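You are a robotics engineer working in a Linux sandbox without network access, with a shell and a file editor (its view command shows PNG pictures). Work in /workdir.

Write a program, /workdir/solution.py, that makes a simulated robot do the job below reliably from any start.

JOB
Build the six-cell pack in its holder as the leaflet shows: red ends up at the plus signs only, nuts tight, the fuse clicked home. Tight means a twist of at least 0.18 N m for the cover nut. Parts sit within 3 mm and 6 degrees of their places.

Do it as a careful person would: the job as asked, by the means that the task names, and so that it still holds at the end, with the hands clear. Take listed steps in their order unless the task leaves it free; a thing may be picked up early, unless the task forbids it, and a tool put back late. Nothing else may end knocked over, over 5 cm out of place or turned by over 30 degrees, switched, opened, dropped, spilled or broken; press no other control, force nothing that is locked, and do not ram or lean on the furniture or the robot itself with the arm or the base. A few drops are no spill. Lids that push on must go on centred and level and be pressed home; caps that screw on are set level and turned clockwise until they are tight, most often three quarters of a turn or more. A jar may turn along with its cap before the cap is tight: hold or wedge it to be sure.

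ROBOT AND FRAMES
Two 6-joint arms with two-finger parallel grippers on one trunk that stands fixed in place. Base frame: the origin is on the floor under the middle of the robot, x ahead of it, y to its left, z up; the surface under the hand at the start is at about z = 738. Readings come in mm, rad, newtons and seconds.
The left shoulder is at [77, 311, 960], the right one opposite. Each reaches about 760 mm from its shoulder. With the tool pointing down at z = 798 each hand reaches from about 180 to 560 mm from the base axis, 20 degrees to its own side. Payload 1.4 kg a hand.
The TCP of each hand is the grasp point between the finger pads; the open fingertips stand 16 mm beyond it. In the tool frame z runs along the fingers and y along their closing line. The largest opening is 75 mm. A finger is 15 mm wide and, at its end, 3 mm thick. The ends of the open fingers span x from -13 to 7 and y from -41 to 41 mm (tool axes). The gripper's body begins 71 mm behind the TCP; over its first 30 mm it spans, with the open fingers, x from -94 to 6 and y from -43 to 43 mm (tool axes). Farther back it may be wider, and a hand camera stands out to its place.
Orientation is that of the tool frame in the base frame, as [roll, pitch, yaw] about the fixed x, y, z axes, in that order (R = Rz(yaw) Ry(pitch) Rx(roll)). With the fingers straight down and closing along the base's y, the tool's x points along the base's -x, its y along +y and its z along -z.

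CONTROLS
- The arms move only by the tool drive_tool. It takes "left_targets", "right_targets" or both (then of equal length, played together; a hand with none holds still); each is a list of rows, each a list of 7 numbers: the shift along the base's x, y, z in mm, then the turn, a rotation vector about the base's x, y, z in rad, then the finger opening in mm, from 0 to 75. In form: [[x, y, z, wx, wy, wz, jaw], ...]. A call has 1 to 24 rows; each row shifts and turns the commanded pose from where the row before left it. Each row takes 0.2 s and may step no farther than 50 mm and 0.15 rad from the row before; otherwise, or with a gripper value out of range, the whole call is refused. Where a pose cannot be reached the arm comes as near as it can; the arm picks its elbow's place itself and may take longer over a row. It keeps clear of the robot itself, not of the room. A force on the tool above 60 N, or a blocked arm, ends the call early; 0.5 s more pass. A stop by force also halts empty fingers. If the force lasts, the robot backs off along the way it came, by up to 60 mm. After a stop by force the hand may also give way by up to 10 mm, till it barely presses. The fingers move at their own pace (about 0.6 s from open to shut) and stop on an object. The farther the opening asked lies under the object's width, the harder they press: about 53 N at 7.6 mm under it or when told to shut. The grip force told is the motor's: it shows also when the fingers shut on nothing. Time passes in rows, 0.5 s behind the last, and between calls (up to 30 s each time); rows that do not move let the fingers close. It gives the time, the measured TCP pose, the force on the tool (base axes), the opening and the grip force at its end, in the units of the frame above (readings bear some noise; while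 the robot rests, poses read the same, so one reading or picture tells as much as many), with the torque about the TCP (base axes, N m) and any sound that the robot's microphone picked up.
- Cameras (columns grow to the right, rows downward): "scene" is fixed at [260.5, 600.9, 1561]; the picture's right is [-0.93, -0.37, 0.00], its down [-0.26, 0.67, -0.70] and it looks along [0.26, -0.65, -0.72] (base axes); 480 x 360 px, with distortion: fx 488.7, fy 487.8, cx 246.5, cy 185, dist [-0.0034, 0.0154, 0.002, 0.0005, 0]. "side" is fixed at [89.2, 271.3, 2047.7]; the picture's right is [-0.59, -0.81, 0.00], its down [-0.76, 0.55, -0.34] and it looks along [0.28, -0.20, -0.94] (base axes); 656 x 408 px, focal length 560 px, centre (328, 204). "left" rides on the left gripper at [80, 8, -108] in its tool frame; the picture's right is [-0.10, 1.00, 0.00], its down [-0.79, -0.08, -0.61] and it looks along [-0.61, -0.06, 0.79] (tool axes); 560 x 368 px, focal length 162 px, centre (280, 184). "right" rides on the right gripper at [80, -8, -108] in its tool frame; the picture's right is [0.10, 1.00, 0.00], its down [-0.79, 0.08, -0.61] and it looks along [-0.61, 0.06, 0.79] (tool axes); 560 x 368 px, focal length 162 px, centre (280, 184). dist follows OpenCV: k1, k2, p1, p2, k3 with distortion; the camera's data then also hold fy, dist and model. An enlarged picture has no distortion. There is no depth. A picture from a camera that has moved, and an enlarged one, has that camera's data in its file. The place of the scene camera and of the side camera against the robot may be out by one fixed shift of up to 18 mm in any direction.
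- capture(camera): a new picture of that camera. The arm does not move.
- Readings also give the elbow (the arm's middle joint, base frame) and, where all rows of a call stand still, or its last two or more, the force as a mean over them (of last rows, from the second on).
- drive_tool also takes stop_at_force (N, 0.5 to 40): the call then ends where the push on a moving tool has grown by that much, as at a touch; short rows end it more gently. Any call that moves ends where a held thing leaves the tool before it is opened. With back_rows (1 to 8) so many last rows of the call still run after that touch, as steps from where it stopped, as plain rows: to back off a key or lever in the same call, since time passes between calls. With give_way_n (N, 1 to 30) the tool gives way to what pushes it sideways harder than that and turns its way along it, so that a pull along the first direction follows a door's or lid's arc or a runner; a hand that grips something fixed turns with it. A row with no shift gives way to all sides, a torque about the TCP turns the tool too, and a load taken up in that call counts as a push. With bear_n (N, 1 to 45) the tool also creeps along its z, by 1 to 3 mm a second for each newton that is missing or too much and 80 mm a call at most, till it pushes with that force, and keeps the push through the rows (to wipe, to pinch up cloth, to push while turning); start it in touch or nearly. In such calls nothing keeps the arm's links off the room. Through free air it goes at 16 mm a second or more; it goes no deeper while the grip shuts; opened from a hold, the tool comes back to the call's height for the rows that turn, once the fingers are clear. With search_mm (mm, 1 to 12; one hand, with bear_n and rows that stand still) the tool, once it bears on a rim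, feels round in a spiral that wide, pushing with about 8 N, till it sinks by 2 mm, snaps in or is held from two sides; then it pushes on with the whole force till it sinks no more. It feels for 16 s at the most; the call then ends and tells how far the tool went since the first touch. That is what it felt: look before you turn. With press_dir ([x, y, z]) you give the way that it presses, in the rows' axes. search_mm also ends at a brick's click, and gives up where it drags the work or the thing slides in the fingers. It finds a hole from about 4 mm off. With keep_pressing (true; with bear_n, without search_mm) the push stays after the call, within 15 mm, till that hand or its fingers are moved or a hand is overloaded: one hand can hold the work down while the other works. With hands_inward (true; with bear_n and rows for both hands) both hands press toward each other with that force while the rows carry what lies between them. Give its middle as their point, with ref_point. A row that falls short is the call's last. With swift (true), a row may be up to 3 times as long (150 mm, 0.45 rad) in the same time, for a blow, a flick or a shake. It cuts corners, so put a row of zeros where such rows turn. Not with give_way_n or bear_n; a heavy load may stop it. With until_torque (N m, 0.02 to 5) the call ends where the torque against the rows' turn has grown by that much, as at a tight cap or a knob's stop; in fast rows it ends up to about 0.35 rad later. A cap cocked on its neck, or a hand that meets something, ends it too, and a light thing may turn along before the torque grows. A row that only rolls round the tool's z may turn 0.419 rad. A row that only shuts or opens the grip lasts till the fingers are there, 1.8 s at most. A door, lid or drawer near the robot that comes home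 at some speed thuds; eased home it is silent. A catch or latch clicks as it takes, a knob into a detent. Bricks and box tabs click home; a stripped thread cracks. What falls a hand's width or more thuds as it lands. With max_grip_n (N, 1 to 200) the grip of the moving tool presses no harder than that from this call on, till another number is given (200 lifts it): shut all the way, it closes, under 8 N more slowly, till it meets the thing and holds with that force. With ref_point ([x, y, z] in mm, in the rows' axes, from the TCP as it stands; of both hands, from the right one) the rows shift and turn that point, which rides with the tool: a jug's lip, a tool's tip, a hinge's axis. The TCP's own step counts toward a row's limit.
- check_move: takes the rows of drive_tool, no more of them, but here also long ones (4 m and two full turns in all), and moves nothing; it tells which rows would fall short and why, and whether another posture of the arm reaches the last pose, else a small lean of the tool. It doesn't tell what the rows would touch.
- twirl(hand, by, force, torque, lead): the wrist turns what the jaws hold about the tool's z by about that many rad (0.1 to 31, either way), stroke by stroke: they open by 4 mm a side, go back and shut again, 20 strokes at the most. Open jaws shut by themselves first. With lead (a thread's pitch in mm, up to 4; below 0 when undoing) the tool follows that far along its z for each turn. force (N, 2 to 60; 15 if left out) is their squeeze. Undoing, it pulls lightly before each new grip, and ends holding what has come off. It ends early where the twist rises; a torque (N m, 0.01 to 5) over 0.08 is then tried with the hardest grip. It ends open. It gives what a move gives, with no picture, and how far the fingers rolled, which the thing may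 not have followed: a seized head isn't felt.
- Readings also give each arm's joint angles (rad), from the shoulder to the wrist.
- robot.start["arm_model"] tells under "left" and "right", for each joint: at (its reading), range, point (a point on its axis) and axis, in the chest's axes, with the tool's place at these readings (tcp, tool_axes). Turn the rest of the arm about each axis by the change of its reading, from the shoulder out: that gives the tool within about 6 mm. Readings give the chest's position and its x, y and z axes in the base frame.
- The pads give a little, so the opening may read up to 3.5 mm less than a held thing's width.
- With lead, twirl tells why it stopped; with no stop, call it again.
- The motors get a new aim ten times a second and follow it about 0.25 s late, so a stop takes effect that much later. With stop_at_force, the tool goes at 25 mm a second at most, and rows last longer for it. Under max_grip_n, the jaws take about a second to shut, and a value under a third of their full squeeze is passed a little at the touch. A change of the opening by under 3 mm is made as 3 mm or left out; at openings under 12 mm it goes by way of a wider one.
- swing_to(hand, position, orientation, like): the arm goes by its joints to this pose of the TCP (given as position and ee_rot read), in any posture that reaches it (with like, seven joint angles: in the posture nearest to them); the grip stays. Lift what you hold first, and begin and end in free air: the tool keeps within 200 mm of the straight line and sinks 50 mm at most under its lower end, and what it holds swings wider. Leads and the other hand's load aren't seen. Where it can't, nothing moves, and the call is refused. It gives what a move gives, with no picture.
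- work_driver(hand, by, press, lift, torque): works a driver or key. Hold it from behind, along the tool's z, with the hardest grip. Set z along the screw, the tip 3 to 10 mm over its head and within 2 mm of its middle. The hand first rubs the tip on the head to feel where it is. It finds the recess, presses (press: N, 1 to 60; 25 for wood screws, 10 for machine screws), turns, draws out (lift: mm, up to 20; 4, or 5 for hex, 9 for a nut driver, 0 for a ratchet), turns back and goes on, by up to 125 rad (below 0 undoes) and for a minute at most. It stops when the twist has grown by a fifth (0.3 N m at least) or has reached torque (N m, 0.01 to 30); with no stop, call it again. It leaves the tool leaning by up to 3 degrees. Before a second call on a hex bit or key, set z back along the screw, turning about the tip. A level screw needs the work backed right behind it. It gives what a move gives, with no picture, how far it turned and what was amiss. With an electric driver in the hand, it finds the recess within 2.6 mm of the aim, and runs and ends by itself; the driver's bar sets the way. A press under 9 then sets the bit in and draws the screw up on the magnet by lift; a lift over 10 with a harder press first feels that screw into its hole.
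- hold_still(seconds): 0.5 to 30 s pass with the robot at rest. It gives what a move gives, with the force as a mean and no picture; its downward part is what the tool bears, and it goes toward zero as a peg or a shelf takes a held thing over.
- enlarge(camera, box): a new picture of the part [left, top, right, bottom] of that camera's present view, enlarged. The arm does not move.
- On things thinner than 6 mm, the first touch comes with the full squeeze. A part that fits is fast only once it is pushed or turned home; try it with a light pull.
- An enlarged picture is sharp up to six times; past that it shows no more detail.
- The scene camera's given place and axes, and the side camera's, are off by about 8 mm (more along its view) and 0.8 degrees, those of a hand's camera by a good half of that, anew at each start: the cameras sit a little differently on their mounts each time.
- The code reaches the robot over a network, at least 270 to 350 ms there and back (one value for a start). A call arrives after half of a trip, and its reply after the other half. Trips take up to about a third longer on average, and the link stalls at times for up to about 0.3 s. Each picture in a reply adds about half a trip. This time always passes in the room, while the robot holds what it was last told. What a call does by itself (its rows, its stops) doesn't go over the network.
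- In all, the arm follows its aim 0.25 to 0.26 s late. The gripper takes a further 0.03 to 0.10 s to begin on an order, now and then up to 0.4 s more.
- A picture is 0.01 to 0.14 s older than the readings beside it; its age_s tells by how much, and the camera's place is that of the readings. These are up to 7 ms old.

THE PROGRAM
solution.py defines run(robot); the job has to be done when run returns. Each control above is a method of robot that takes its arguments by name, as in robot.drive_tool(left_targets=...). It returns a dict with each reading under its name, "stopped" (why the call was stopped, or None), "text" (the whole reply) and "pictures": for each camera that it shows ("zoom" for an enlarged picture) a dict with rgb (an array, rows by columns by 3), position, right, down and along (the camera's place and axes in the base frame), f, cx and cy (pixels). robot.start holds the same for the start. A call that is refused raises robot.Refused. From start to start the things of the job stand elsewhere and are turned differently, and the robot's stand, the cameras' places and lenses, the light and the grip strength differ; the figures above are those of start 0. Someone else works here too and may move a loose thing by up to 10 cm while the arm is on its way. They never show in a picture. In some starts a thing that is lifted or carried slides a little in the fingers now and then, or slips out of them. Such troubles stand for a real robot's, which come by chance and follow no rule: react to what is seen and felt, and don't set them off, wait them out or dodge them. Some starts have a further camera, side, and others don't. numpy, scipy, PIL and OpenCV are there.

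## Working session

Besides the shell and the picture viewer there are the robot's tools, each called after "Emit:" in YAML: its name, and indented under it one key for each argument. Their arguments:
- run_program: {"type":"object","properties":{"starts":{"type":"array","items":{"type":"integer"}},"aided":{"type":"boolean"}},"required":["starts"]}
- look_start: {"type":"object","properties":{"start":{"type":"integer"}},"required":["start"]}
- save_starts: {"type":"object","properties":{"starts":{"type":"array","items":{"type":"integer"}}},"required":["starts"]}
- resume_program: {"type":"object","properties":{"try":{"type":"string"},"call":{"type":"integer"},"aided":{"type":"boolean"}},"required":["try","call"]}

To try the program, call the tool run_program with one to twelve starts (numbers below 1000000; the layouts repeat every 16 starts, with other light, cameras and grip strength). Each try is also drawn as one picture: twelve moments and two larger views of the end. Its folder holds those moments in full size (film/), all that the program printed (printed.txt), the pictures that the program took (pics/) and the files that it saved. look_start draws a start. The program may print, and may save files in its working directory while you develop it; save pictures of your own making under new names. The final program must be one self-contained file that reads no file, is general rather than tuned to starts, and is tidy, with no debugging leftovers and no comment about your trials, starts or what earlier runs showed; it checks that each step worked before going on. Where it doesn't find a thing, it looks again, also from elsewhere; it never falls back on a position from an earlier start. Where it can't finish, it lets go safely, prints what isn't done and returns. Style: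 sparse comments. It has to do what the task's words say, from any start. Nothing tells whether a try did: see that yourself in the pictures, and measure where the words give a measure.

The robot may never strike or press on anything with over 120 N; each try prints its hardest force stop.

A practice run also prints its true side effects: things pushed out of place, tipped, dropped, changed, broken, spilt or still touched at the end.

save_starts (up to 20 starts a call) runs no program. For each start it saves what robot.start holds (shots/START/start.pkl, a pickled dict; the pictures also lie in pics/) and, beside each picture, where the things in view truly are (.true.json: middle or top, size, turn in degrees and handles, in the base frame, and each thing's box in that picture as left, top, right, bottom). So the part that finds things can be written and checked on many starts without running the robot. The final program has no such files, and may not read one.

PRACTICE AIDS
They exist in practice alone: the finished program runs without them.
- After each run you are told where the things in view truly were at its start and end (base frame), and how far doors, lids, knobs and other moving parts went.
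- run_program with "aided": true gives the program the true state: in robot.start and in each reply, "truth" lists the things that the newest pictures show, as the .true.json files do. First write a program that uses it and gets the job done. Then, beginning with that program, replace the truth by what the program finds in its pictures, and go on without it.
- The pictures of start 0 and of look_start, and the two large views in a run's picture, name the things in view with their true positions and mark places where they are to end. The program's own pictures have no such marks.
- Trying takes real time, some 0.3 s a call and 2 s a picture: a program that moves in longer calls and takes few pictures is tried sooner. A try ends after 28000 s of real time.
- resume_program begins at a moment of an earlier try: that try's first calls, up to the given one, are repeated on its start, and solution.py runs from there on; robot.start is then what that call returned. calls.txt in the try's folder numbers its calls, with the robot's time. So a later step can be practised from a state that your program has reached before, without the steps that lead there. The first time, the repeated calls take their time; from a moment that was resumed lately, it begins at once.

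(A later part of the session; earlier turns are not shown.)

```bash
cd /workdir && cat src/g_bench.py
```

```text
# ------------------------------------------------------ looking and handling

PARK = {hand: tool((250, 400 * s, 950), rad(10 * s), 0) for hand, s in SIDE.items()}
LOOKOUTS = [{hand: tool((x, y * s, z), rad(yaw * s), rad(tilt)) for hand, s in SIDE.items()}
            for x, y, z, yaw, tilt in ((300, 230, 1060, -10, 20), (400, 380, 1020, -35, 30), (420, 140, 1020, 0, 30))]
SPARE = 11.0

# swivel: how far askew the fingers come down, to turn the thing as they shut. then: the other hand's plan to take it over.
Plan = collections.namedtuple("Plan", "ease arm width grasp goal swivel start then", defaults=(0, None, None))


def around(points, margin):
    return np.vstack([points + margin * d for d in (*np.eye(3), *-np.eye(3))])


class Bench(Scene):
    """The moves that are the same for every part."""

    def __init__(self, robot):
        super().__init__()
        self.robot, self.arms = robot, [Arm(robot, hand) for hand in SIDE]
        self.tried = []

    def other(self, arm):
        return self.arms[arm is self.arms[0]]

    def cross(self, arm, T):
        """Up, across and down again."""
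        load = np.vstack([HAND, *([apply(arm.hold, arm.held.kind.hull.points)] if arm.held else [])])

        def raised(P):
            lifts = np.linspace(max(0, self.table + 150 - apply(P, load)[:, 2].min()), 0, 8)
            return next((L for h in lifts if leeway(arm.hand, L := shifted(P, EZ * h)) > 0.03), P)

        A, B = raised(arm.goal), raised(T)
        path = glide(arm.goal, A, 25) + [raised(P) for P in sweep(arm.hand, A, B, 36)] + glide(B, T, 25)
        arm.play(path, [NO_LOAD] * len(path))

    def park(self, arm):
        if norm(arm.goal - PARK[arm.hand]) > 40:
            self.cross(arm, PARK[arm.hand])

    def travel(self, arm, T):
        if not self.other(arm).held:
            self.park(self.other(arm))
        self.cross(arm, T)

    def overlook(self, lookout):
        for arm in sorted(self.arms, key=lambda a: a.goal[1, 3] * SIDE[a.hand]):
            self.cross(arm, lookout[arm.hand])
            arm.grip(75)
        return [arm.panorama() for arm in self.arms]

    def survey(self, views=None):
        """Finds all loose things, from further lookouts while any is lacking, and then with less and less to go by."""
        seen = [views or self.overlook(LOOKOUTS[0])]
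        self.loose = [thing for thing in self.loose if self.proof(seen[0], thing) > 0.6]
        self.take_stock(seen[0], 0.62)
        for lookout in LOOKOUTS[1:]:
            if any(map(self.lacking, STOCK)):
                seen.insert(0, self.overlook(lookout))
                self.take_stock(seen[0], 0.62)
        for (level, fallen), views in itertools.product(((0.54, False), (0.62, True), (0.5, True)), seen):
            self.take_stock(views, level, fallen)

    def get_bearings(self):
        """Finds the holder, learns the arms' errors on it, and finds the parts."""
        self.built, self.loose, calibration = [], [], Calibration(self.arms)
        for lookout in LOOKOUTS:
            views = self.overlook(lookout)
            for view in views:
                if pack := next(self.search([view], PACK, 0.6), None):
                    calibration.add(view, refine([view], PACK.shape, pack.T, spread(10, 3), self.scenery(view, pack.middle)))
            if calibration.holder is not None:
                break
        else:
            raise Setback("the holder is nowhere to be seen")
        for arm in self.arms:
            self.calibrate(arm, calibration)
        self.built = [Thing(PACK_HOLDER, calibration.holder), Thing(CELL_CASE, calibration.holder)]
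        self.table = calibration.holder[2, 3] - PLATE
        self.survey([view.arm.view(view.picture) for view in views])

    def calibrate(self, arm, calibration):
        arm.grip(30)
        view = arm.look(apply(arm.T, [(0, -25, 25), (0, 25, 25), (10, 0, -25), (-30, 0, -10)]))
        fit = locate(view, fingers(arm.width), [view.tool], spread(5, 0.6, view.tool, view.T), 14)
        if not fit.good:
            raise Setback(f"the {arm.hand} camera does not show the fingers")
        calibration.add(view, fit, on_hand=True)
        arm.jaw, side, sightings = 75.0, SIDE[arm.hand], 0
        for back, up, yaw, tilt in (150, 170, 0, 20), (30, 150, 35, 40), (20, 140, 80, 35), (130, 150, -50, 5), (30, 150, -35, 40):
            middle = calibration.holder[:3, 3]
            ahead = unit((middle - (60, 300 * side, 0)) * (1, 1, 0))
            poses = (tool(middle - (back + more) * ahead + up * EZ, heading(ahead) + rad(yaw * side) * (1 - more / 300), rad(tilt))
                     for more in range(0, 200, 20))
            if (T := next((P for P in poses if leeway(arm.hand, P) > 0.15), None)) is not None:
                self.travel(arm, T)
                view, fit = arm.look(apply(calibration.holder, corners_of(PACK.shape)), 12), Fit(calibration.holder)
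                for slack in 25, 8:
                    cov = spread(8, 3, fit.T, view.tool) + spread(5, 1)
                    fit = locate(view, PACK.shape, [fit.T], cov, slack, self.scenery(view, middle))
                if fit.score > 0.65:
                    calibration.add(view, fit)
                    sightings += 1
        if sightings < 2:
            raise Setback(f"the {arm.hand} camera does not show the holder")

    def ease(self, thing, arm, width, T):
        """A grasp counts for less each time that one like it has been tried."""
        tries = sum(a is arm and norm((P - T) * (60, 60, 60, 1)) < 25 for a, P in self.tried)
        return comfort(arm.hand, T, width + 7, self.rest(thing), self.table) * 0.7**tries

    def endings(self, thing, goals, swivels=(0,)):
        """Every grasp with which an arm can hold the thing at one of the goals. Square ones at its middle count most."""
        plans = []
        for arm, (width, G), swivel in itertools.product(self.arms, grasps(thing), swivels):
            if (wide := breadth(width, swivel)) < 67:
                ease, T = max(((self.ease(thing, arm, wide, swivelled(T @ G, swivel)), T) for T in goals), key=FIRST)
                merit = np.exp(-4 * abs(swivel) - abs(apply(G, PINCH)[0]) / 120)
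                plans.append(Plan(ease * merit, arm, width, G, T, swivel))
        return [p for p in plans if p.ease > 0]

    def deliveries(self, thing, goals):
        """The same and, as the board is long enough for two hands, the grasps that hold it out for the other to take."""
        endings, relays = self.endings(thing, goals), []
        for T in (flat((400, 0, self.table + 130), s * np.pi / 2) for s in BOTH if thing.kind is CONTACT_BOARD):
            def margin(plan):
                return (apply(T @ plan.grasp, HAND)[:, 1] * SIDE[plan.arm.hand]).min()

            takers = [(margin(plan), plan) for plan in sorted(endings, key=FIRST, reverse=True)]
            for first in self.endings(thing, [T]):
                need = 15 - margin(first)
                if then := next((plan for room, plan in takers if plan.arm is not first.arm and room > need), None):
                    relays.append(first._replace(ease=0.6 * min(first.ease, then.ease), then=then))
        return endings + relays

    def join(self, thing, endings):
        """The best of these grasps for the thing where it lies, or None."""
        best = None
        for plan in sorted(endings, key=FIRST, reverse=True):
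            if best and plan.ease + 0.2 * (plan.ease + 1.5) < best.ease:
                break
            for T in thing.alike:
                here = self.ease(thing, plan.arm, plan.width, T @ plan.grasp)
                ease = min(here, plan.ease) + 0.2 * (here + plan.ease)
                if here > 0 and (best is None or ease > best.ease):
                    best = plan._replace(ease=ease, start=T)
        return best

    def free_places(self, kind, face):
        yaws = range(0, 360, 30 * len(Thing(kind, face).alike))
        for x, y, yaw in itertools.product(range(290, 500, 50), range(-300, 301, 60), yaws):
            T = flat((x, y, self.table), rad(yaw)) @ face
            if all(kind.hull.gap(T, t.kind.hull, t.T, 31) > 30 for t in self.rest()):
                yield T

    def stopover(self, thing, goals):
        """A plan that sets the thing down where it can be taken up again for one of the goals, or None."""
        kind, best = thing.kind, None
        takings = self.endings(thing, thing.alike, (0,) if len(thing.alike) > 1 else rad((0, -12, 12, -24, 24)))
        if len(kind.turns) == 2 and not thing.upright:
            takings += [plan._replace(grasp=kind.turns[1] @ plan.grasp, goal=plan.goal @ kind.turns[1]) for plan in takings]
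        lying = max(kind.faces, key=lambda face: face[2, :3] @ thing.T[2, :3])
        for face in (kind.faces[0], lying)[lying is kind.faces[0]:]:
            trial = Thing(kind, face)
            endings = self.deliveries(trial, goals)
            onward = [self.join(Thing(kind, T), endings) for T in self.free_places(kind, face)]
            for second in sorted(filter(None, onward), key=FIRST, reverse=True)[:120]:
                if best and second.ease < best.ease + 0.02:
                    break
                trial.T = second.start
                first = self.join(trial, takings)
                if first and (best is None or first.ease > best.ease):
                    best = first._replace(ease=min(first.ease, second.ease))
            if best and best.ease > 0.7:
                break
        best = best or self.righting(thing, takings, lying)
        return best and best._replace(start=best.goal, goal=best.start)

    def righting(self, thing, takings, lying):
        """The grasp and the handy place with which an overturned thing comes part of the way up, or at least nearer."""
        for face in [*itertools.takewhile(lambda face: face is not lying, thing.kind.faces), lying]:
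            plans = [self.join(Thing(thing.kind, T), takings) for T in self.free_places(thing.kind, face)
                     if norm(T[:2, 3] - (390, 0)) < 135]
            if any(plans):
                return max(filter(None, plans), key=FIRST)._replace(ease=0.01)
        return None

    def sight(self, arm, thing, slack):
        """Looks closely at a loose thing."""
        kind, view = thing.kind, arm.look(around(thing.corners, slack))
        cov = on_table(thing.T, slack, 2.5, 4 if kind is PLUG_FUSE else 0.5, 0.1 if len(thing.alike) > 1 else 0.5 * slack, thing.fallen)
        fit = locate(view, kind.shape, [thing.T], cov, slack, self.scenery(view, thing.middle, thing))
        if not fit.good:
            self.loose.remove(thing)
            self.loose += itertools.islice(self.search([view], kind, 0.55), 1)
            raise Setback(f"the {kind.name} is not as it was seen")
        thing.T = fit.T
        if self.tell_apart([view], thing):
            raise Setback(f"the {kind.name} is the other way round")

    def sight_held(self, arm, slack=9):
        """Brings the held thing's pose in the fingers up to date."""
        thing = arm.held
        arm.check_grip()
        view = arm.look(around(apply(arm.T @ arm.hold, corners_of(thing.kind.shape)), slack))
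        pinch, T = view.tool @ pose(PINCH), view.tool @ arm.hold
        others = self.scenery(view, pinch[:3, 3], thing)
        guesses = [turned(T, axis * rad(a), pinch[:3, 3]) for axis in (pinch[:3, 1], EZ)[:2 - thing.kind.round] for a in range(-24, 25, 8)]
        fit = locate(view, thing.kind.shape, [T], spread(2, 2, T, pinch), 4, others, 2)
        slid = locate(view, thing.kind.shape, guesses, spread((slack, 4, slack), (3, 5, 3), T, pinch), slack, others, 4)
        if slid.score > fit.score + 0.08 and slid.count > fit.count:
            fit = slid
        if not fit.good:
            raise Setback(f"the {thing.kind.name} is not in the fingers as it was taken")
        arm.hold = inv(view.tool) @ fit.T

    def pick(self, thing, plan):
        arm, wide = plan.arm, breadth(plan.width, plan.swivel)
        G = inv(plan.start) @ swivelled(plan.start @ plan.grasp, plan.swivel)
        room, _ = clearance(plan.start @ G, wide + 7, self.rest(thing), self.table)
        thing.T, arm.jaw = plan.start, min(75.0, wide + min(SPARE, room + 4))
        across = (thing.T @ G)[:3, 1]
        over = (EZ - across * across[2]) * (thing.corners[:, 2].max() + 12 - apply(thing.T @ G, TIP_CORNERS)[:, 2].min())
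        self.travel(arm, shifted(thing.T @ G, over + 30 * EZ))
        self.sight(arm, thing, 16)
        self.tried.append((arm, thing.T @ G))
        arm.move(shifted(thing.T @ G, over), 10)
        arm.trim()
        self.sight(arm, thing, 4)
        arm.move(thing.T @ G, 8)
        arm.trim(1.2)
        if thing.kind is PLUG_FUSE:
            arm.shift(-3 * EZ)
        arm.held, arm.hold = thing, inv(swivelled(arm.T, -plan.swivel)) @ thing.T
        arm.grip(0)
        if not 0.55 * plan.width < arm.width < wide + 2:
            arm.let_go(SPARE)
            raise Setback(f"the fingers missed the {thing.kind.name}")
        if self.other(arm).held:
            self.other(arm).let_go(SPARE)
            self.park(self.other(arm))
        arm.shift(40 * EZ, 10)
        self.sight_held(arm)

    def set_down(self, arm, T):
        self.travel(arm, shifted(T @ inv(arm.hold), 50 * EZ))
        with contextlib.suppress(Setback):
            self.sight_held(arm)
        P = T @ inv(arm.hold)
        arm.move(shifted(P, EZ * max(8, self.table + 12 - apply(P, WRIST.points)[:, 2].min())), 8)
        arm.trim()
        arm.shift(-10 * EZ, 4)
        arm.check_grip()
        arm.held.T, arm.held.fallen = T, False
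        arm.let_go(SPARE)

    def fetch(self, kind, goals):
        """Picks up a part so that it can go to one of the goals, after setting it down elsewhere if need be."""
        for again in True, True, True, False:
            things = [t for t in self.loose if t.kind is kind]
            if not things:
                raise Setback(f"no {kind.name} is to be seen")
            ways = [(plan.ease, t, plan) for t in things if (plan := self.join(t, self.deliveries(t, goals)))]
            ease, thing, plan = max(ways, key=FIRST, default=(0, things[0], None))
            detour = again and ease < 1 and self.stopover(thing, goals)
            if detour and detour.ease > 1.5 * ease:
                self.pick(thing, detour)
                self.set_down(detour.arm, detour.goal)
            elif plan:
                self.pick(thing, plan)
                if plan.then:
                    self.travel(plan.arm, plan.goal @ inv(plan.arm.hold))
                    self.pick(thing, plan.then._replace(start=plan.arm.T @ plan.arm.hold))
                return plan.then or plan
            else:
                break
        raise Setback(f"no hand can take the {kind.name} as it lies")

    def withdraw(self):
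        """Puts down what the hands hold and parks them."""
        for arm in sorted(self.arms, key=lambda a: a.jaw, reverse=True):
            if arm.held and arm.width > 5:
                thing, grasp = arm.held, inv(arm.hold)
                places = ((self.ease(thing, arm, arm.width, T @ grasp) / 3**rank, T)
                          for rank, face in enumerate(thing.kind.faces) for T in self.free_places(thing.kind, face))
                self.set_down(arm, max(places, key=FIRST)[1])
            elif arm.jaw == 0:
                arm.let_go(SPARE)
            self.park(arm)
```

```bash
cd /workdir && cat src/d_arm.py src/c_shapes.py
```

```text
# ------------------------------------------------------------------ one arm

STIFFNESS = np.array([80.0, 80.0, 80.0, 10.0, 10.0, 10.0])
DROOP = np.array([1, 1.01, 1, 0.993, 1, 1])
NO_LOAD = np.zeros(6)


class Setback(Exception):
    """A step did not come off."""


class Stopped(Setback):
    """A move was ended early."""


def glide(A, B, step, least=1):
    """Poses along the straight way from A to B, at most step (mm) apart."""
    shift, turn = B[:3, 3] - A[:3, 3], rotvec(B @ inv(A))
    n = max(least, int(max(norm(shift), 280 * norm(turn)) / step) + 1)
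    return [pose(A[:3, 3] + t * shift, rot(t * turn) @ A[:3, :3]) for t in np.arange(1, n + 1) / n]


def sweep(hand, A, B, step):
    """The same with the joints turning evenly, easing in and out."""
    qa, qb = joints(hand, A), joints(hand, B)
    for n in itertools.count(1):
        path = [forward(hand, qa + (qb - qa) * (1 - np.cos(t)) / 2) for t in np.linspace(0, np.pi, n + 1)]
        if all(len(glide(a, b, step)) == 1 for a, b in itertools.pairwise(path)):
            return path[1:]


def wrench(force, arm=(0, 0, 0), torque=(0, 0, 0)):
    """A load for the tool to exert: a force that acts at arm (mm) from it, and a torque."""
    return np.r_[force, np.cross(arm, force) / 1000 + torque]


class Arm:
    """Works in true poses: the offsets of the joints and of the camera's mount are learnt from pictures.

    The joints are springs, so a load is exerted by aiming each of them that much beyond the goal.
    """

    def __init__(self, robot, hand):
        self.robot, self.hand, self.reply = robot, hand, robot.start
        self.lens = robot.start["pictures"][hand]
        self.errors, self.jaw, self.held, self.hold = np.zeros(12), 75.0, None, None
        self.snapped, self.grey = False, None
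        self.relax()
        self.mount = inv(self.T) @ camera_pose(self.lens)

    def read(self, name):
        return np.array(self.reply[f"{self.hand}_{name}"], float)

    @property
    def reading(self):
        return pose(self.read("position"), Rotation.from_euler("xyz", self.read("ee_rot")).as_matrix())

    @property
    def T(self):
        return forward(self.hand, DROOP * joints(self.hand, self.reading) + self.errors[:6])

    @property
    def eye(self):
        """The camera in the tool frame."""
        return self.mount @ twist(self.errors[6:])

    @property
    def width(self):
        return float(self.read("width"))

    def relax(self):
        self.aim, self.goal, self.sag, self.load = self.reading, self.T, np.zeros(6), NO_LOAD

    def play(self, path, loads=None, **options):
        """Drives through the poses, with a load for each, on top of the held thing's weight."""
        rows, aim, borne = [], self.aim, wrench(EZ * (self.held.kind.weight if self.held else 0))
        for T, load in zip(path, loads or [self.load] * len(path)):
            q = joints(self.hand, T)
            if q is None:
                raise Setback("a place is out of reach")
            q = (q - self.errors[:6]) / DROOP + self.sag + levers(self.hand, q) @ (load + borne) / STIFFNESS
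            for step in glide(aim, forward(self.hand, q), 41):
                rows.append([*(step[:3, 3] - aim[:3, 3]), *rotvec(step @ inv(aim)), self.jaw])
                aim = step
        for i in range(0, len(rows), 24):
            self.send(rows[i:i + 24], **options)
        self.aim, self.goal, self.load = aim, T, load

    def send(self, rows, **options):
        self.reply = self.robot.drive_tool(**{f"{self.hand}_targets": np.array(rows, float).tolist()}, **options)
        self.snapped |= bool(re.search("heard:.*(snap|click)", self.reply["text"]))
        if self.reply["stopped"] or "out of reach" in self.reply["text"]:
            self.relax()
            raise Stopped(self.reply["stopped"] or f"the {self.hand} arm fell short")

    def move(self, T, step=20, load=None, rows=1, **options):
        """Straight to a pose, the load changing evenly on the way."""
        path = glide(self.goal, T, step, rows)
        loads = np.linspace(self.load, self.load if load is None else load, len(path) + 1)[1:]
        self.play(path, list(loads), **options)

    def shift(self, d, step=20, **options):
        self.move(shifted(self.goal, d), step, **options)

    def wiggle(self, radius):
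        t = np.linspace(0, 1, 24)
        spiral = radius * np.sin(np.pi * t**1.6) * np.exp(6j * np.pi * t)
        self.play([shifted(self.goal, (z.real, z.imag, 0)) for z in spiral])

    def bear(self, point, travel, most):
        """Pushes down at a point, harder and harder, until something snaps or the tool has gone farther than it should."""
        lever = point - self.goal[:3, 3]
        with contextlib.suppress(Stopped):
            for force in np.arange(2, most + 1, 3):
                self.shift(0 * EZ, load=wrench(-force * EZ, lever), rows=5)
                if self.snapped or norm((self.goal - self.T)[:3, 3]) > travel + 5 + 0.35 * force:
                    break
        self.shift(0 * EZ, load=NO_LOAD, rows=8)

    def settle(self):
        """Takes the place where the tool has come to rest as its goal."""
        self.sag = np.clip(self.sag + joints(self.hand, self.goal) - joints(self.hand, self.T), -0.02, 0.02)
        self.goal = self.T

    def trim(self, within=1.5, tries=3):
        """Takes up what the soft joints leave between the tool and its goal."""
        goal = self.goal
        for _ in range(tries):
            miss = untwist(inv(goal) @ self.T)
            if max(norm(miss[:3]), 100 * norm(miss[3:])) < within:
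                break
            self.settle()
            self.move(goal)

    def grip(self, jaw):
        self.jaw = min(jaw, 75.0)
        if abs(self.width - self.jaw) > 1:
            self.send([[0] * 6 + [self.jaw]])

    def check_grip(self):
        if self.held is None or self.width < 5:
            self.held = None
            raise Setback("the part has slipped out of the fingers")

    def let_go(self, spare):
        self.grip(self.width + spare + 1)
        self.held = None
        self.shift(45 * EZ, 12, load=NO_LOAD)

    def look(self, points, pad=3):
        """An enlarged picture that holds these points, as far as the camera can see them."""
        whole = View(self.lens, self.T @ self.eye)
        uv = np.clip(whole.project(points), 0, whole.size)
        size = whole.size * np.clip(((np.ptp(uv, axis=0) + 2 * pad) / whole.size).max(), 1 / 6, 1)
        corner = np.clip((uv.min(0) + uv.max(0) - size) / 2, 0, whole.size - size)
        return self.zoom(np.r_[corner, corner + size])

    def zoom(self, frame):
        return self.view(self.robot.enlarge(camera=self.hand, box=np.rint(frame).astype(int).tolist())["pictures"]["zoom"])

    def panorama(self):
        """All that the camera sees below the fingers, put together from six enlarged pictures."""
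        whole, slots = View(self.lens, None), []
        for row, column in itertools.product(range(2), range(3)):
            corner = whole.size * (column, row)
            tile = self.zoom(np.r_[corner, corner + whole.size] / 3)
            scale = 3 * whole.f / tile.f
            warp = np.c_[np.diag(scale), 3 * whole.centre + 1 - corner - scale * tile.centre]
            slots.append(cv2.warpAffine(tile.rgb, warp, whole.size, borderMode=cv2.BORDER_REPLICATE))
        rgb = np.vstack([np.hstack(slots[:3]), np.hstack(slots[3:])])
        self.grey = tone(np.median(rgb[::8, ::8], axis=(0, 1)))
        return self.view({**tile.picture, "rgb": rgb, **{key: 3 * self.lens[key] for key in ("f", "cx", "cy")}})

    def view(self, picture):
        q = DROOP * joints(self.hand, camera_pose(picture) @ inv(self.mount))
        return View(picture, forward(self.hand, q + self.errors[:6]) @ self.eye, self, q)


class Calibration:
    """Solves for both arms' errors and the holder's pose from sightings of the holder and the fingers."""
    SIGMA = np.r_[[0.04] * 6, [4.0] * 3, [0.01] * 3]

    def __init__(self, arms):
        self.arms, self.sightings, self.holder = arms, [], None

    def add(self, view, fit, on_hand=False):
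        slack = spread(0.4, 0.5) if on_hand else spread(0.7, 0.1, fit.T, view.tool)
        self.sightings.append((view.arm, None if on_hand else view.q, inv(fit.T) @ view.T,
                               inv(np.linalg.cholesky(2 * fit.cov() + slack))))
        if self.holder is None and not on_hand:
            self.holder = flat(fit.T[:3, 3], heading(fit.T[:3, 0]))
        start = np.r_[np.zeros(4), *(a.errors for a in self.arms)]
        best = least_squares(self.misfit, start, method="lm", x_scale="jac", ftol=1e-2).x
        for a, errors in zip(self.arms, best[4:].reshape(-1, 12)):
            a.goal = forward(a.hand, joints(a.hand, a.goal) + (errors - a.errors)[:6])
            a.errors = errors
        if self.holder is not None:
            self.holder = self.holder @ flat(best[:3], best[3])

    def misfit(self, v):
        errors = dict(zip(self.arms, v[4:].reshape(-1, 12)))
        rest = [v[:4] / (100, 100, 100, 1), *(e / self.SIGMA for e in errors.values())]
        for arm, q, camera, whiten in self.sightings:
            eye = arm.mount @ twist(errors[arm][6:])
            if q is not None:
                eye = inv(self.holder @ flat(v[:3], v[3])) @ forward(arm.hand, q + errors[arm][:6]) @ eye
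            miss = whiten @ untwist(camera @ inv(eye))
            rest.append(miss / (1 + (miss / 4) ** 2) ** 0.2)
        return np.concatenate(rest)


# ---------------------------------------------------------------- the things
# Holder and case: origin on the plate under the case's middle, x toward the yellow plug, signs at -y.

PLATE, DECK, PITCH, POST, POST_TOP = 8.6, 30.3, 24.5, 46.0, 95.2
CELL_R, CELL_H, CELL_SEAT = 10.5, 70.0, 4.0
BOARD_W, BOARD_H, COVER_H, SOCKET_H, NUT_H = 49.0, 6.0, 54.3, 12.0, 11.8
BOTH = (-1, 1)

HOLDER = [box((0, 0, -PLATE / 2), (159.2, 109.7, PLATE), "wood", 2.5)]
HOLDER += [drum(71 * s, 46.3 * t, 3.5, 0, 1.5, "metal", rims=(1,), sides=False) for s in BOTH for t in BOTH]
HOLDER += [box((0, 33.6 * s, 4.6), (121, 4, 9.2), "white", 2.5) for s in BOTH]
HOLDER += [box((58.5 * s, 0, 4.6), (4, 63.2, 9.2), "white", 2.5) for s in BOTH]

CASE = [box((0, 0, DECK / 2), (109.3, 59.7, DECK), "case", 2), box((59.2, 0, 22), (9, 15.6, 8.2), "yellow")]
CASE += [drum(POST * s, 0, 2.35, DECK, POST_TOP - 1, "metal", 1, rims=()) for s in BOTH]
CASE += [drum(POST * s, 0, 1.45, POST_TOP - 1, POST_TOP, "metal", rims=(1,), sides=False) for s in BOTH]
CASE += [spot(i * PITCH, s * PITCH / 2, 11.77, DECK, "hole", 2) for i in (-1, 0, 1) for s in BOTH]
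CASE += [box((i * PITCH, -29.85, 20.1), (16.1, 0.1, 14.2), "red" if i else "white") for i in (-1, 0, 1)]
CASE += [box((s * PITCH, -29.85, 20.1), size, "white") for s in BOTH for size in ((10.5, 0.2, 2.7), (2.7, 0.2, 10.5))]
CASE += [box((0, -29.85, 20.1), (10.4, 0.2, 2.5), "hole")]

PLUS_CELL = [drum(0, 0, CELL_R, 0, 58.2, "teal"), drum(0, 0, CELL_R, 58.2, 68.3, "red", rims=()),
             drum(0, 0, 9.75, 68.3, 69.8, "red", 1, rims=(1,), sides=False), spot(0, 0, 8.05, 69.8, "white", 1),
             drum(0, 0, 4.0, 69.8, 70.4, "metal", 1, rims=(1,), sides=False)]
MINUS_CELL = [drum(0, 0, CELL_R, 0.5, 11.8, "red"), drum(0, 0, CELL_R, 11.8, 69, "teal", rims=()),
              drum(0, 0, 9.75, 69, 70, "teal", 1, rims=(1,), sides=False), spot(0, 0, 8.03, 70, "metal", 0.7)]

BOARD = [box((0, 0, BOARD_H / 2), (102, BOARD_W, BOARD_H), "white"), box((0, 0, 6.75), (77.9, 46.8, 1.5), "green")]
BOARD += [box((i * PITCH, 0, 7.75), (6.9, 31.9, 0.5), "metal") for i in (-1, 0, 1)]
BOARD += [box((12.3 * s, 12 * t, 8.2), (6, 6, 0.1), "case") for s in BOTH for t in BOTH]
BOARD += [drum(POST * s, 0, 4.7, BOARD_H, 8.1, "brass", 1, sides=False) for s in BOTH]
BOARD += [spot(POST * s, 0, 2.8, 8.1, "metal", 1) for s in BOTH]
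BOARD += [box((45, 15.45 * s, 7), (11, 15.9, 2), "yellow") for s in BOTH]

COVER = [box((0, 0, 25.9), (110.2, 58, 51.8), "glass", 2), box((0, 0, 53.05), (110.2, 58, 2.5), "lid"),
         box((0, 0, COVER_H + SOCKET_H / 2), (32.7, 10.5, SOCKET_H), "lid", 1)]
COVER += [spot(POST * s, 0, 3.05, COVER_H, "metal", 0.8) for s in BOTH]

NUT = [drum(0, 0, 8.3, 0, 1, "red", 0.8, rims=(0,), sides=False), drum(0, 0, 8.83, 1, 10.4, "red", 0.8, rims=()),
       drum(0, 0, 7.85, 10.4, NUT_H, "red", 0.8, rims=(1,), sides=False), spot(0, 0, 2.75, NUT_H, "hole", 0.7)]

FUSE = [box((0, 0, 10.1), (29, 9, 20.2), "orange", 1)] + [box((7.9 * s, 0, -5.75), (7.6, 1, 11.5), "metal", 1) for s in BOTH]

CELL_BLOCK = [box((0, 0, 13), (223.5, 51.8, 26), "block", 3)] + [spot(36 * i - 90, 0, 12, 26, "brass", 2) for i in range(6)]
FUSE_BLOCK = [box((0, 0, 3.4), (56, 45.7, 6.8), "block"), box((0, 0, 12.6), (36.7, 14.3, 11.7), "block")]


@functools.cache
def fingers(opening):
    """Both fingers in the tool frame."""
    shape = []
    for s in BOTH:
        def at(x, out, z):
            return x, s * (opening / 2 + 0.0236 * (16 - z) + out), z

        tip, heel, bend, back = at(5.5, 0, 16), at(-5.5, 0, 16), at(-21, 0, 0), at(-52.5, 0, -45)
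        outer, knee, root = at(5.5, 3, 16), at(6, 6.8, -10.8), at(7, 24.7, -62)
        shape.append(Solid([tip, heel, bend, back, outer, knee, at(-5.5, 3, 16), at(-21, 4.2, 0), at(-52.5, 5.7, -45),
                            at(6.7, 0, -45), at(6.7, 6.8, -45)], "finger",
                           [(tip, heel), (heel, bend), (bend, back), (outer, knee), (tip, outer)], 0.6))
        shape.append(Solid([knee, root, at(6, 0, -10.8), at(7, 0, -62), at(-60, 0, -62), at(-60, 24.7, -62)], "finger",
                           [(knee, root)]))
    return shape
```

```bash
cd /workdir && cat src/e_plan.py src/f_scene.py
```

```text
# ------------------------------------------------------ clearance and grasps

class Hull:
    """Convex pieces that stand for a body when clearances are reckoned."""

    def __init__(self, solids, step=4.0):
        most = max(len(s.offsets) for s in solids)
        self.normals = np.array([np.resize(s.normals, (most, 3)) for s in solids])
        self.offsets = np.array([np.resize(s.offsets, most) for s in solids])
        self.middles, self.radii = np.array([s.middle for s in solids]), np.array([s.radius for s in solids])
        points = []
        for s in solids:
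            faces = abs(s.corners @ s.normals.T - s.offsets) < 1e-3
            for i, j in itertools.combinations(range(len(s.corners)), 2):
                if (faces[i] & faces[j]).sum() > 1:
                    points.append(np.linspace(s.corners[i], s.corners[j], int(norm(s.corners[i] - s.corners[j]) / step) + 2))
        self.points = np.unique(np.vstack(points).round(1), axis=0)
        self.middle = self.points.mean(0)
        self.radius = norm(self.points - self.middle, axis=1).max()

    def distance(self, points, within):
        points = points[norm(points - self.middle, axis=1) < self.radius + within]
        if not len(points):
            return within
        near = (norm(points.mean(0) - self.middles, axis=1) < self.radii + within + norm(np.ptp(points, axis=0)))
        planes = points @ self.normals[near].reshape(-1, 3).T - self.offsets[near].ravel()
        return planes.reshape(len(points), near.sum(), self.offsets.shape[1]).max(2).min(initial=within)

    def gap(self, T, other, at=np.eye(4), within=25.0):
        M = inv(at) @ T
        if norm(apply(M, self.middle) - other.middle) > self.radius + other.radius + within:
            return within
        return min(other.distance(apply(M, self.points), within), self.distance(apply(inv(M), other.points), within))


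def slab(low, high):
    return Solid(list(itertools.product(*zip(low, high))), "table")


def prism(x, y, r, z0, z1):
    a = (np.arange(8) + 0.5) * np.pi / 4
    return Solid([(x + 1.04 * r * np.cos(t), y + 1.04 * r * np.sin(t), z) for t in a for z in (z0, z1)], "table")


@functools.cache
def finger_hull(opening):
    return Hull(fingers(opening), 3)


def wrist_hull():
    stalk = Solid([(x, y, z + h) for x, z in ((-20, -160), (80, -108)) for y in (-12, 12) for h in (-10, 10)], "table")
    return Hull([slab((-96, -64, -101), (8, 64, -58)), prism(-44, 0, 40, -170, -101), prism(-44, 0, 62, -270, -150),
                 slab((63, -24, -125), (97, 24, -91)), stalk], 8)


WRIST = wrist_hull()
TILTS = rad(np.arange(-35, 71, 5))
PINCH = np.array([-1.5, 0, 8.5])
TIP_CORNERS = np.array([(x, y, 16) for x in (-5.5, 5.5) for y in (-1, 1)])
HAND = np.vstack([WRIST.points, finger_hull(60).points])


def resting(height, roll=0, pitch=0):
    return pose(EZ * height, rot(EY * rad(pitch)) @ rot(EX * rad(roll)))


class Kind:
    """cues: the colour it is noticed by, and those to try if it has fallen. faces: how it may rest, the likeliest first.

    turns: the yaws that leave it looking the same. grips: (closing axis, middle, width) in its own frame. weight: in newtons.
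    """

    def __init__(self, name, shape, solids, cues=("warm",), faces=(np.eye(4),), turns=1, grips=(), weight=0.0):
        self.name, self.shape, self.hull, self.cues, self.faces = name, shape, Hull(solids), cues, faces
        self.turns = [flat((0, 0, 0), k * 2 * np.pi / turns) for k in range(turns)]
        self.round, self.grips, self.weight = turns > 2, grips, weight


PLUS, MINUS = (Kind(name, shape, [prism(0, 0, CELL_R, 0, CELL_H)], ("cool", "cool"), [resting(0), resting(CELL_R, 90)], 24,
                    [(EX, (0, 0, CELL_H - 5.5), 2 * CELL_R)], 0.65)
               for name, shape in (("red-up cell", PLUS_CELL), ("red-down cell", MINUS_CELL)))
COVER_NUT = Kind("nut", NUT, [prism(0, 0, 9, 0, NUT_H)], ("red", "red"), [resting(0), resting(8.6, 90)], 24, [(EX, (0, 0, 8), 18)])
CONTACT_BOARD = Kind("contact board", BOARD, [slab((-51, -24.5, 0), (51, 24.5, 8))], ("cool", "cool", "light"),
                     [resting(0), *(resting(49, 0, 72 * s) for s in BOTH), resting(8.2, 180)], 1,
                     [(EY, (x, 0, 5), BOARD_W) for x in (0, -34, 34)], 0.2)
PACK_COVER = Kind("cover", COVER, [slab((-55, -29, 0), (55, 29, COVER_H)), slab((-16.4, -5, 0), (16.4, 5, COVER_H + SOCKET_H))],
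                  ("dark", "blue"), [resting(0), resting(29, 90), resting(55, 0, 90), resting(61.5, 153)], 2,
                  [(EY, (0, 0, COVER_H - 12), 58), *((EY, (32 * s, 0, 27), 58) for s in BOTH),
                   (EX, (0, 0, COVER_H + 10), 32.7), (EY, (0, 0, COVER_H + 10), 10.5)], 0.3)
PLUG_FUSE = Kind("fuse", FUSE, [slab((-14.5, -4.5, 0), (14.5, 4.5, 20.2)), slab((-11.7, -0.5, -11.5), (11.7, 0.5, 0))],
                 ("red", "red"), [resting(4.5, 90), resting(18.5), resting(14, 120), resting(11.2, 90, 30),
                                  resting(14.5, 0, 90), resting(20.2, 180)], 2,
                 [(EX, (0, 0, 15), 29), (EX, (0, 0, 6), 29), *((EZ, (7 * s, 0, 4.35), 31.7) for s in BOTH)])
PACK_HOLDER = Kind("holder", HOLDER, [slab((-80, -55, -PLATE), (80, 55, 1)), slab((-60.5, -35.6, 0), (60.5, 35.6, 9.2))])
CELL_CASE = Kind("case", CASE, [slab((-55, -30, 0), (64, 30, DECK)), *(prism(POST * s, 0, 2.4, DECK, POST_TOP) for s in BOTH)])
PACK = Kind("holder with its case", HOLDER + CASE, [slab((-80, -55, -PLATE), (80, 55, 1))], faces=[resting(PLATE)])
CELL_RACK = Kind("cell block", CELL_BLOCK, [slab((-112, -26, 0), (112, 26, 26))], turns=2)
FUSE_RACK = Kind("fuse block", FUSE_BLOCK, [slab((-28, -23, 0), (28, 23, 7)), slab((-18.4, -7.2, 7), (18.4, 7.2, 18.5))],
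                 faces=[resting(0), resting(18.5, 180)], turns=2)


class Thing:
    """fallen: it may lie on other things, or lean on them."""

    def __init__(self, kind, T, fallen=False):
        self.kind, self.T, self.fallen = kind, T, fallen

    @property
    def corners(self):
        return apply(self.T, corners_of(self.kind.shape))

    @property
    def middle(self):
        return apply(self.T, self.kind.hull.middle)

    @property
    def upright(self):
        return self.T[2, 2] > 0.8

    @property
    def alike(self):
        """The poses that it may just as well be said to have."""
        return [self.T @ S for S in self.kind.turns] if self.kind.round and self.upright else [self.T]


def clearance(T, opening, things, table):
    """The room (mm) round the fingers, and round the rest of the hand, at this pose."""
    tips, (x, _, z) = finger_hull(round(opening)), apply(T, WRIST.points).T
    stand = np.maximum(x - 154, np.minimum(x - 106, z - 916))
    return (min((tips.gap(T, t.kind.hull, t.T) for t in things), default=25.0),
            min([z.min() - table, stand.min(), *(WRIST.gap(T, t.kind.hull, t.T) for t in things)]))


def comfort(hand, T, opening, things, table):
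    """How well a pose suits an arm: 1 is easy, under 0 won't do."""
    free = leeway(hand, T)
    if free < 0.06 or (free := min(free, leeway(hand, shifted(T, 50 * EZ)) + 0.03)) < 0.06:
        return -1.0
    q = joints(hand, T)
    tips, rest = clearance(T, opening, things, table)
    marks = np.array([(free - 0.06) / 0.3, (q[2] - 0.6) / 0.6, (tips - 0.5) / 7, (rest - 4) / 16, (0.15 - T[2, 2]) / 0.65])
    if marks.min() < 0:
        return -1.0
    return 0.3 + min(1.0, marks.min()) + 0.05 * np.minimum(marks, 1).sum() - 0.08 * (abs(q[4] - np.pi / 2) + abs(T[2, 0] + 0.4))


def grasps(thing):
    """(width, tool pose in the thing's frame) for each way to pinch it with the fingertips clear of the table."""
    kind, up = thing.kind, thing.T[2, :3]
    level = max((face[:3, :3] * (s, s, 1) for face in kind.faces for s in BOTH), key=lambda R: R[2] @ up)
    floor = (kind.hull.points @ up).min() + 1
    for (axis, middle, width), sign, tilt in itertools.product(kind.grips, BOTH[len(thing.alike) > 1:], TILTS):
        if abs(level[2] @ axis) < 0.5:
            across = sign * axis
            down = unit(across * (level[2] @ across) - level[2])
            G = pose(middle, np.c_[np.cross(across, down), across, down] @ rot(-EY * tilt)) @ pose(-PINCH)
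            G = shifted(G, up * max(0.0, floor - (apply(G, TIP_CORNERS * (1, width / 2 + 6, 1)) @ up).min()))
            if min(finger_hull(round(width + 4)).gap(G, kind.hull) + 0.5, WRIST.gap(G, kind.hull) - 3) > 0:
                yield width, G


def swivelled(T, angle):
    """A tool pose turned about the vertical through its pinch."""
    return turned(T, EZ * angle, apply(T, PINCH)) if angle else T


def breadth(width, swivel):
    return width / np.cos(swivel) + 22 * np.tan(abs(swivel))


def beads(hand, T):
    """An arm as a string of balls, the fingertips first: middles and radii."""
    frames = links(hand, joints(hand, T))
    elbow, wrist = frames[2][:3, 3], frames[3][:3, 3]
    middles = np.vstack([apply(T, [(-5, 0, -15), (80, 0, -108), (-35, 0, -80), (-44, 0, -170)]),
                         np.linspace(wrist, elbow, 5)])
    return middles, np.array([45, 30, 75, 60, 55, 50, 50, 50, 60])


def apart(a, b):
    return (norm(a[0][:, None] - b[0], axis=2) - a[1][:, None] - b[1]).min()


def vantage(watcher, worker, T, target, whole):
    """A pose from which one hand's camera sees what the other hand does at T, and the whole work; or None."""
    middles, radii = busy = beads(worker.hand, T)
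    own_ray, best = unit(target - apply(T, worker.eye[:3, 3])), (-np.inf, None)
    for far, rise, bearing in itertools.product((230, 280, 340), rad((25, 38)), rad(np.arange(-120, 121, 10))):
        ray = rot(EZ * bearing) @ rot(EY * rise) @ EX
        along = np.clip((target - middles[1:]) @ ray, 0, far)
        open_view = (norm(target - np.outer(along, ray) - middles[1:], axis=1) - radii[1:]).min()
        across = abs(np.sin(bearing - heading(own_ray)))
        worth = 2 * min(across, 1.5 - across) - far / 300 + min(open_view, 30) / 30
        for aside, tilt in itertools.product(rad((0, -20, 20, -35, 35)), rad((35, 45, 25, 55, 15))):
            if worth < best[0]:
                break
            P = tool((0, 0, 0), bearing + aside, tilt)
            P = shifted(P, target - far * ray - apply(P, watcher.eye[:3, 3]))
            view = View(watcher.lens, P @ watcher.eye)
            cut = 1 - view.inside(view.project(whole)).mean()
            _, down, ahead = ray @ view.T[:3, :3]
            if (worth - cut > best[0] and -0.7 * ahead < down < -0.2 * ahead and P[2, 3] > target[2] + 45
                    and leeway(watcher.hand, P) > 0.15 and joints(watcher.hand, P)[2] > 0.7
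                    and apart(beads(watcher.hand, P), busy) > 45):
                best = worth - cut, P
    return best[1]


# ------------------------------------------------------------ finding things

AREA = np.array([(190, -520), (735, 520)])
STOCK = {CELL_RACK: 1, CONTACT_BOARD: 1, PLUS: 3, MINUS: 3, PACK_COVER: 1, FUSE_RACK: 1, PLUG_FUSE: 1, COVER_NUT: 2}
CUES = {"warm": (4.5, 0, -4.5), "red": (2.2, -1.5, -0.7), "cool": (-5, 5, 0), "blue": (-11, 0, 11),
        "dark": (-1.6, -1.6, -1.6), "light": (1.1, 1.1, 1.1)}
ARM_DOUBT = spread(7, 0.7)
OTHER_WAY_UP = {PLUS: MINUS, MINUS: PLUS}


def on_table(T, shift, height, lean, turn, fallen):
    """Covariance of the pose of a thing that rests on something."""
    return spread((shift, shift, height + 6 * fallen), (lean + 8 * fallen, lean + 8 * fallen, turn), T, flat(T[:3, 3]))


def clash(thing, other):
    """Whether two things would take up the same room. The blocks have holes for things to stand in."""
    if {thing.kind, other.kind} & {CELL_RACK, FUSE_RACK}:
        return other.kind.hull.distance(apply(inv(other.T), [thing.middle]), 1) < 0
    return thing.kind.hull.gap(thing.T, other.kind.hull, other.T) < -8 or norm(thing.middle - other.middle) < 10


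class Scene:
    """What lies where. The pack's parts are in built, the holder and the case first; all else is loose."""

    def __init__(self):
        self.built, self.loose, self.table = [], [], 738.0

    def rest(self, *things):
        return [t for t in self.built + self.loose if t not in things]

    def scenery(self, view, middle, *things, skew=np.eye(4)):
        """The other bodies that may hide a place, or lie behind it."""
        near = [t for t in self.rest(*things) if norm(t.middle - middle) < 120 + t.kind.hull.radius]
        return [(fingers(view.arm.width), view.tool, 1.5), *((t.kind.shape, skew @ t.T, 0.0) for t in near)]

    def patches(self, view, cue, fallen):
        """(pixel, radius in mm, height of what it lies on) for each patch of this colour that no known thing explains."""
        mask = (view.shades @ np.float32(CUES[cue]) > 1).astype(np.uint8)
        for shape, T in [(fingers(view.arm.width), view.tool), *((t.kind.shape, t.T) for t in self.rest())]:
            for solid in shape:
                corners = apply(T, solid.corners)
                unlike = fallen and (tone(solid.paint) - tone(PAINT["table"])) @ CUES[cue] < 0.8
                if apply(inv(view.T), corners)[:, 2].min() > 10 and not unlike:
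                    outline = cv2.convexHull(np.int32(view.project(corners).round()))
                    cv2.polylines(cv2.fillConvexPoly(mask, outline, 0), [outline], True, 0, 7)
        _, _, stats, middles = cv2.connectedComponentsWithStats(cv2.morphologyEx(mask, cv2.MORPH_OPEN, np.ones((3, 3))))
        found, eye = [], view.T[:3, 3]
        for uv, area in zip(middles[1:], stats[1:, 4]):
            place, ray = view.on_level(uv, self.table + 15), view.rays([uv])
            if (place[:2] > AREA[0] - 40).all() and (place[:2] < AREA[1] + 40).all():
                behind = [eye[2] + ray[0, 2] * cast(t.kind.shape, t.T, eye, ray)[0][0] for t in self.rest() if fallen]
                radius = np.sqrt(area / np.pi) * apply(inv(view.T), place)[2] / view.f[0]
                found += [(uv, radius, ground) for ground in {self.table, max([self.table, *behind])}]
        return sorted(found, key=lambda patch: -patch[1])

    def tell_apart(self, views, thing):
        """Turns a thing end for end where the colours say so. True if it did."""
        if thing.kind in OTHER_WAY_UP:
            twin = Thing(OTHER_WAY_UP[thing.kind], thing.T)
        elif len(thing.kind.turns) == 1:
            twin = Thing(thing.kind, thing.T @ flat((0, 0, 0), np.pi))
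        else:
            return False
        own, other = (sum(agreement(view, t.kind.shape, t.T, self.scenery(view, t.middle, thing)) for view in views)
                      for t in (thing, twin))
        if other > own:
            thing.kind, thing.T = twin.kind, twin.T
        return other > own

    def proof(self, views, thing):
        """How well the views bear a thing out, 0 to 1. Its pose is taken from the one that shows it best."""
        kind, seen = thing.kind, []
        for view in views:
            others = self.scenery(view, thing.middle, thing)
            fit = locate(view, kind.shape, [thing.T], on_table(thing.T, 6, 2, 0.5, 1, thing.fallen), 10, others, 2)
            seen.append((fit.count * (0.3 + 0.7 * agreement(view, kind.shape, fit.T, others)), fit))
        count, best = max(seen, key=FIRST)
        thing.T = best.T
        if count < 20 or any(clash(thing, t) for t in self.rest(thing)) or (thing.middle[:2] != np.clip(thing.middle[:2], *AREA)).any():
            return 0.0
        return sum(map(FIRST, seen)) / sum(fit.expected for _, fit in seen)

    def trials(self, views, view, kind, fallen, uv, radius, ground):
        """(how sure, thing) for each face on which a thing that shows as this patch may rest."""
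        size = kind.hull.radius
        leans = rad([(0, 0, 0), (22, 0, 0), (-22, 0, 0), (0, 22, 0), (0, -22, 0)])[:5 if fallen and size > 25 else 1]
        for face in kind.faces[:None if fallen else 2] if 0.12 * size < radius < 1.4 * size else ():
            middle = apply(face, kind.hull.middle)
            at = view.on_level(uv, ground + middle[2])
            period = 360 / len(kind.turns) if abs(face[2, 2]) > 0.9 else 360
            guesses = [flat(at, yaw) @ pose(R=rot(lean)) @ pose(-middle) @ face
                       for yaw in rad(np.arange(0, period, 10 if size > 50 else 15)) for lean in leans]
            height, lean = {PACK: (20, 4), PLUG_FUSE: (4, 15)}.get(kind, (2, 0.5))
            cov, others = on_table(face, size, height, lean, 8 if period > 15 else 0.1, fallen), self.scenery(view, at)
            fit = locate(view, kind.shape, guesses, cov, 3 + 0.6 * size, others, 2 + len(guesses) // 8)
            if fit.score > 0.35:
                thing = Thing(kind, refine([view], kind.shape, fit.T, cov, others, (5, 2.5)).T, fallen)
                self.tell_apart(views, thing)
                sure, sunk = self.proof(views, thing), max(0, self.table - 4 - thing.corners[:, 2].min())
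                yield sure - (face is not kind.faces[0]) * 1.8 / size - 0.02 * sunk * fallen, thing

    def search(self, views, kind, level, fallen=False):
        """Gives the things of this kind that the views show and that are not yet known."""
        for cue, view in itertools.product(kind.cues[1:] if fallen else kind.cues[:1], views):
            tried = []
            while fresh := [p for p in self.patches(view, cue, fallen) if all(norm(p[0] - uv) > 2 for uv in tried)]:
                for uv, group in itertools.groupby(fresh, lambda patch: tuple(patch[0])):
                    tried.append(uv)
                    sure, thing = max((trial for patch in group for trial in self.trials(views, view, kind, fallen, *patch)),
                                      key=FIRST, default=(0, None))
                    if sure > level:
                        yield thing
                        break

    def lacking(self, kind):
        kinds = {kind, OTHER_WAY_UP.get(kind, kind)}
        return max(0, sum(map(STOCK.get, kinds)) - sum(t.kind in kinds for t in self.rest()))

    def search_rack(self, views, rack):
        for T in sorted((rack.T @ pose((36 * i - 90, 0, 6)) for i in range(6)), key=lambda T: T[0, 3]):
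            if self.lacking(PLUS) and all(norm(t.T[:3, 3] - T[:3, 3]) > 15 for t in self.rest(rack)):
                cells = [Thing(kind, T) for kind in (PLUS, MINUS)]
                sure, cell = max(((self.proof(views, cell), cell) for cell in cells), key=FIRST)
                if sure > 0.5 and norm(cell.T[:3, 3] - T[:3, 3]) < 12:
                    self.loose.append(cell)

    def take_stock(self, views, level, fallen=False):
        for kind in STOCK:
            for thing in itertools.islice(self.search(views, kind, level, fallen), self.lacking(kind)):
                self.loose.append(thing)
            for rack in [t for t in self.loose if t.kind is kind is CELL_RACK]:
                self.search_rack(views, rack)
        for cell in self.loose:
            if cell.kind in OTHER_WAY_UP and not cell.upright and sum(t.kind is cell.kind for t in self.rest()) > 3:
                cell.kind, cell.T = OTHER_WAY_UP[cell.kind], cell.T @ pose(EZ * CELL_H, rot(EY * np.pi))

    def anchor(self, view, skew, cov, afresh, extra=(), doubted=None):
        """Where the view shows the pack, as a shift from where it is known to be, and the covariance at the case.

        The case has play in the holder, and the cover on the case, so their places are brought up to date.
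        """
        def find(thing, play, slack):
            unsure = carried(cov, thing.T, case.T) + play
            others = [*self.scenery(view, thing.middle, thing, skew=skew), *extra]
            return locate(view, thing.kind.shape, [skew @ thing.T], unsure, slack, others, 1 + slack // 5), unsure

        holder, case = self.built[:2]
        bodies = [holder, case, *(t for t in self.built if t.kind is PACK_COVER and t is not doubted)]
        if afresh:
            fit, thing = max(((find(t, 0, 18)[0], t) for t in bodies), key=lambda found: found[0].count * found[0].score)
            skew = fit.T @ inv(thing.T)
        for thing in bodies:
            play = spread((0.6, 0.6, 0.05), (0.05, 0.05, 0.5)) * {holder: 0, case: 1}.get(thing, 0.3)
            fit, unsure = find(thing, play, 3)
            if fit.good:
                moved = thing.T @ twist(play @ np.linalg.solve(unsure, untwist(inv(skew @ thing.T) @ fit.T)))
                move = flat((*moved[:2, 3], thing.T[2, 3]), heading(moved[:3, 0])) @ inv(thing.T)
                for above in self.built[1:] if thing is case else [thing]:
                    above.T = move @ above.T
                skew, cov = fit.T @ inv(thing.T), carried(fit.cov(unsure), case.T, thing.T)
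        return skew, cov
```

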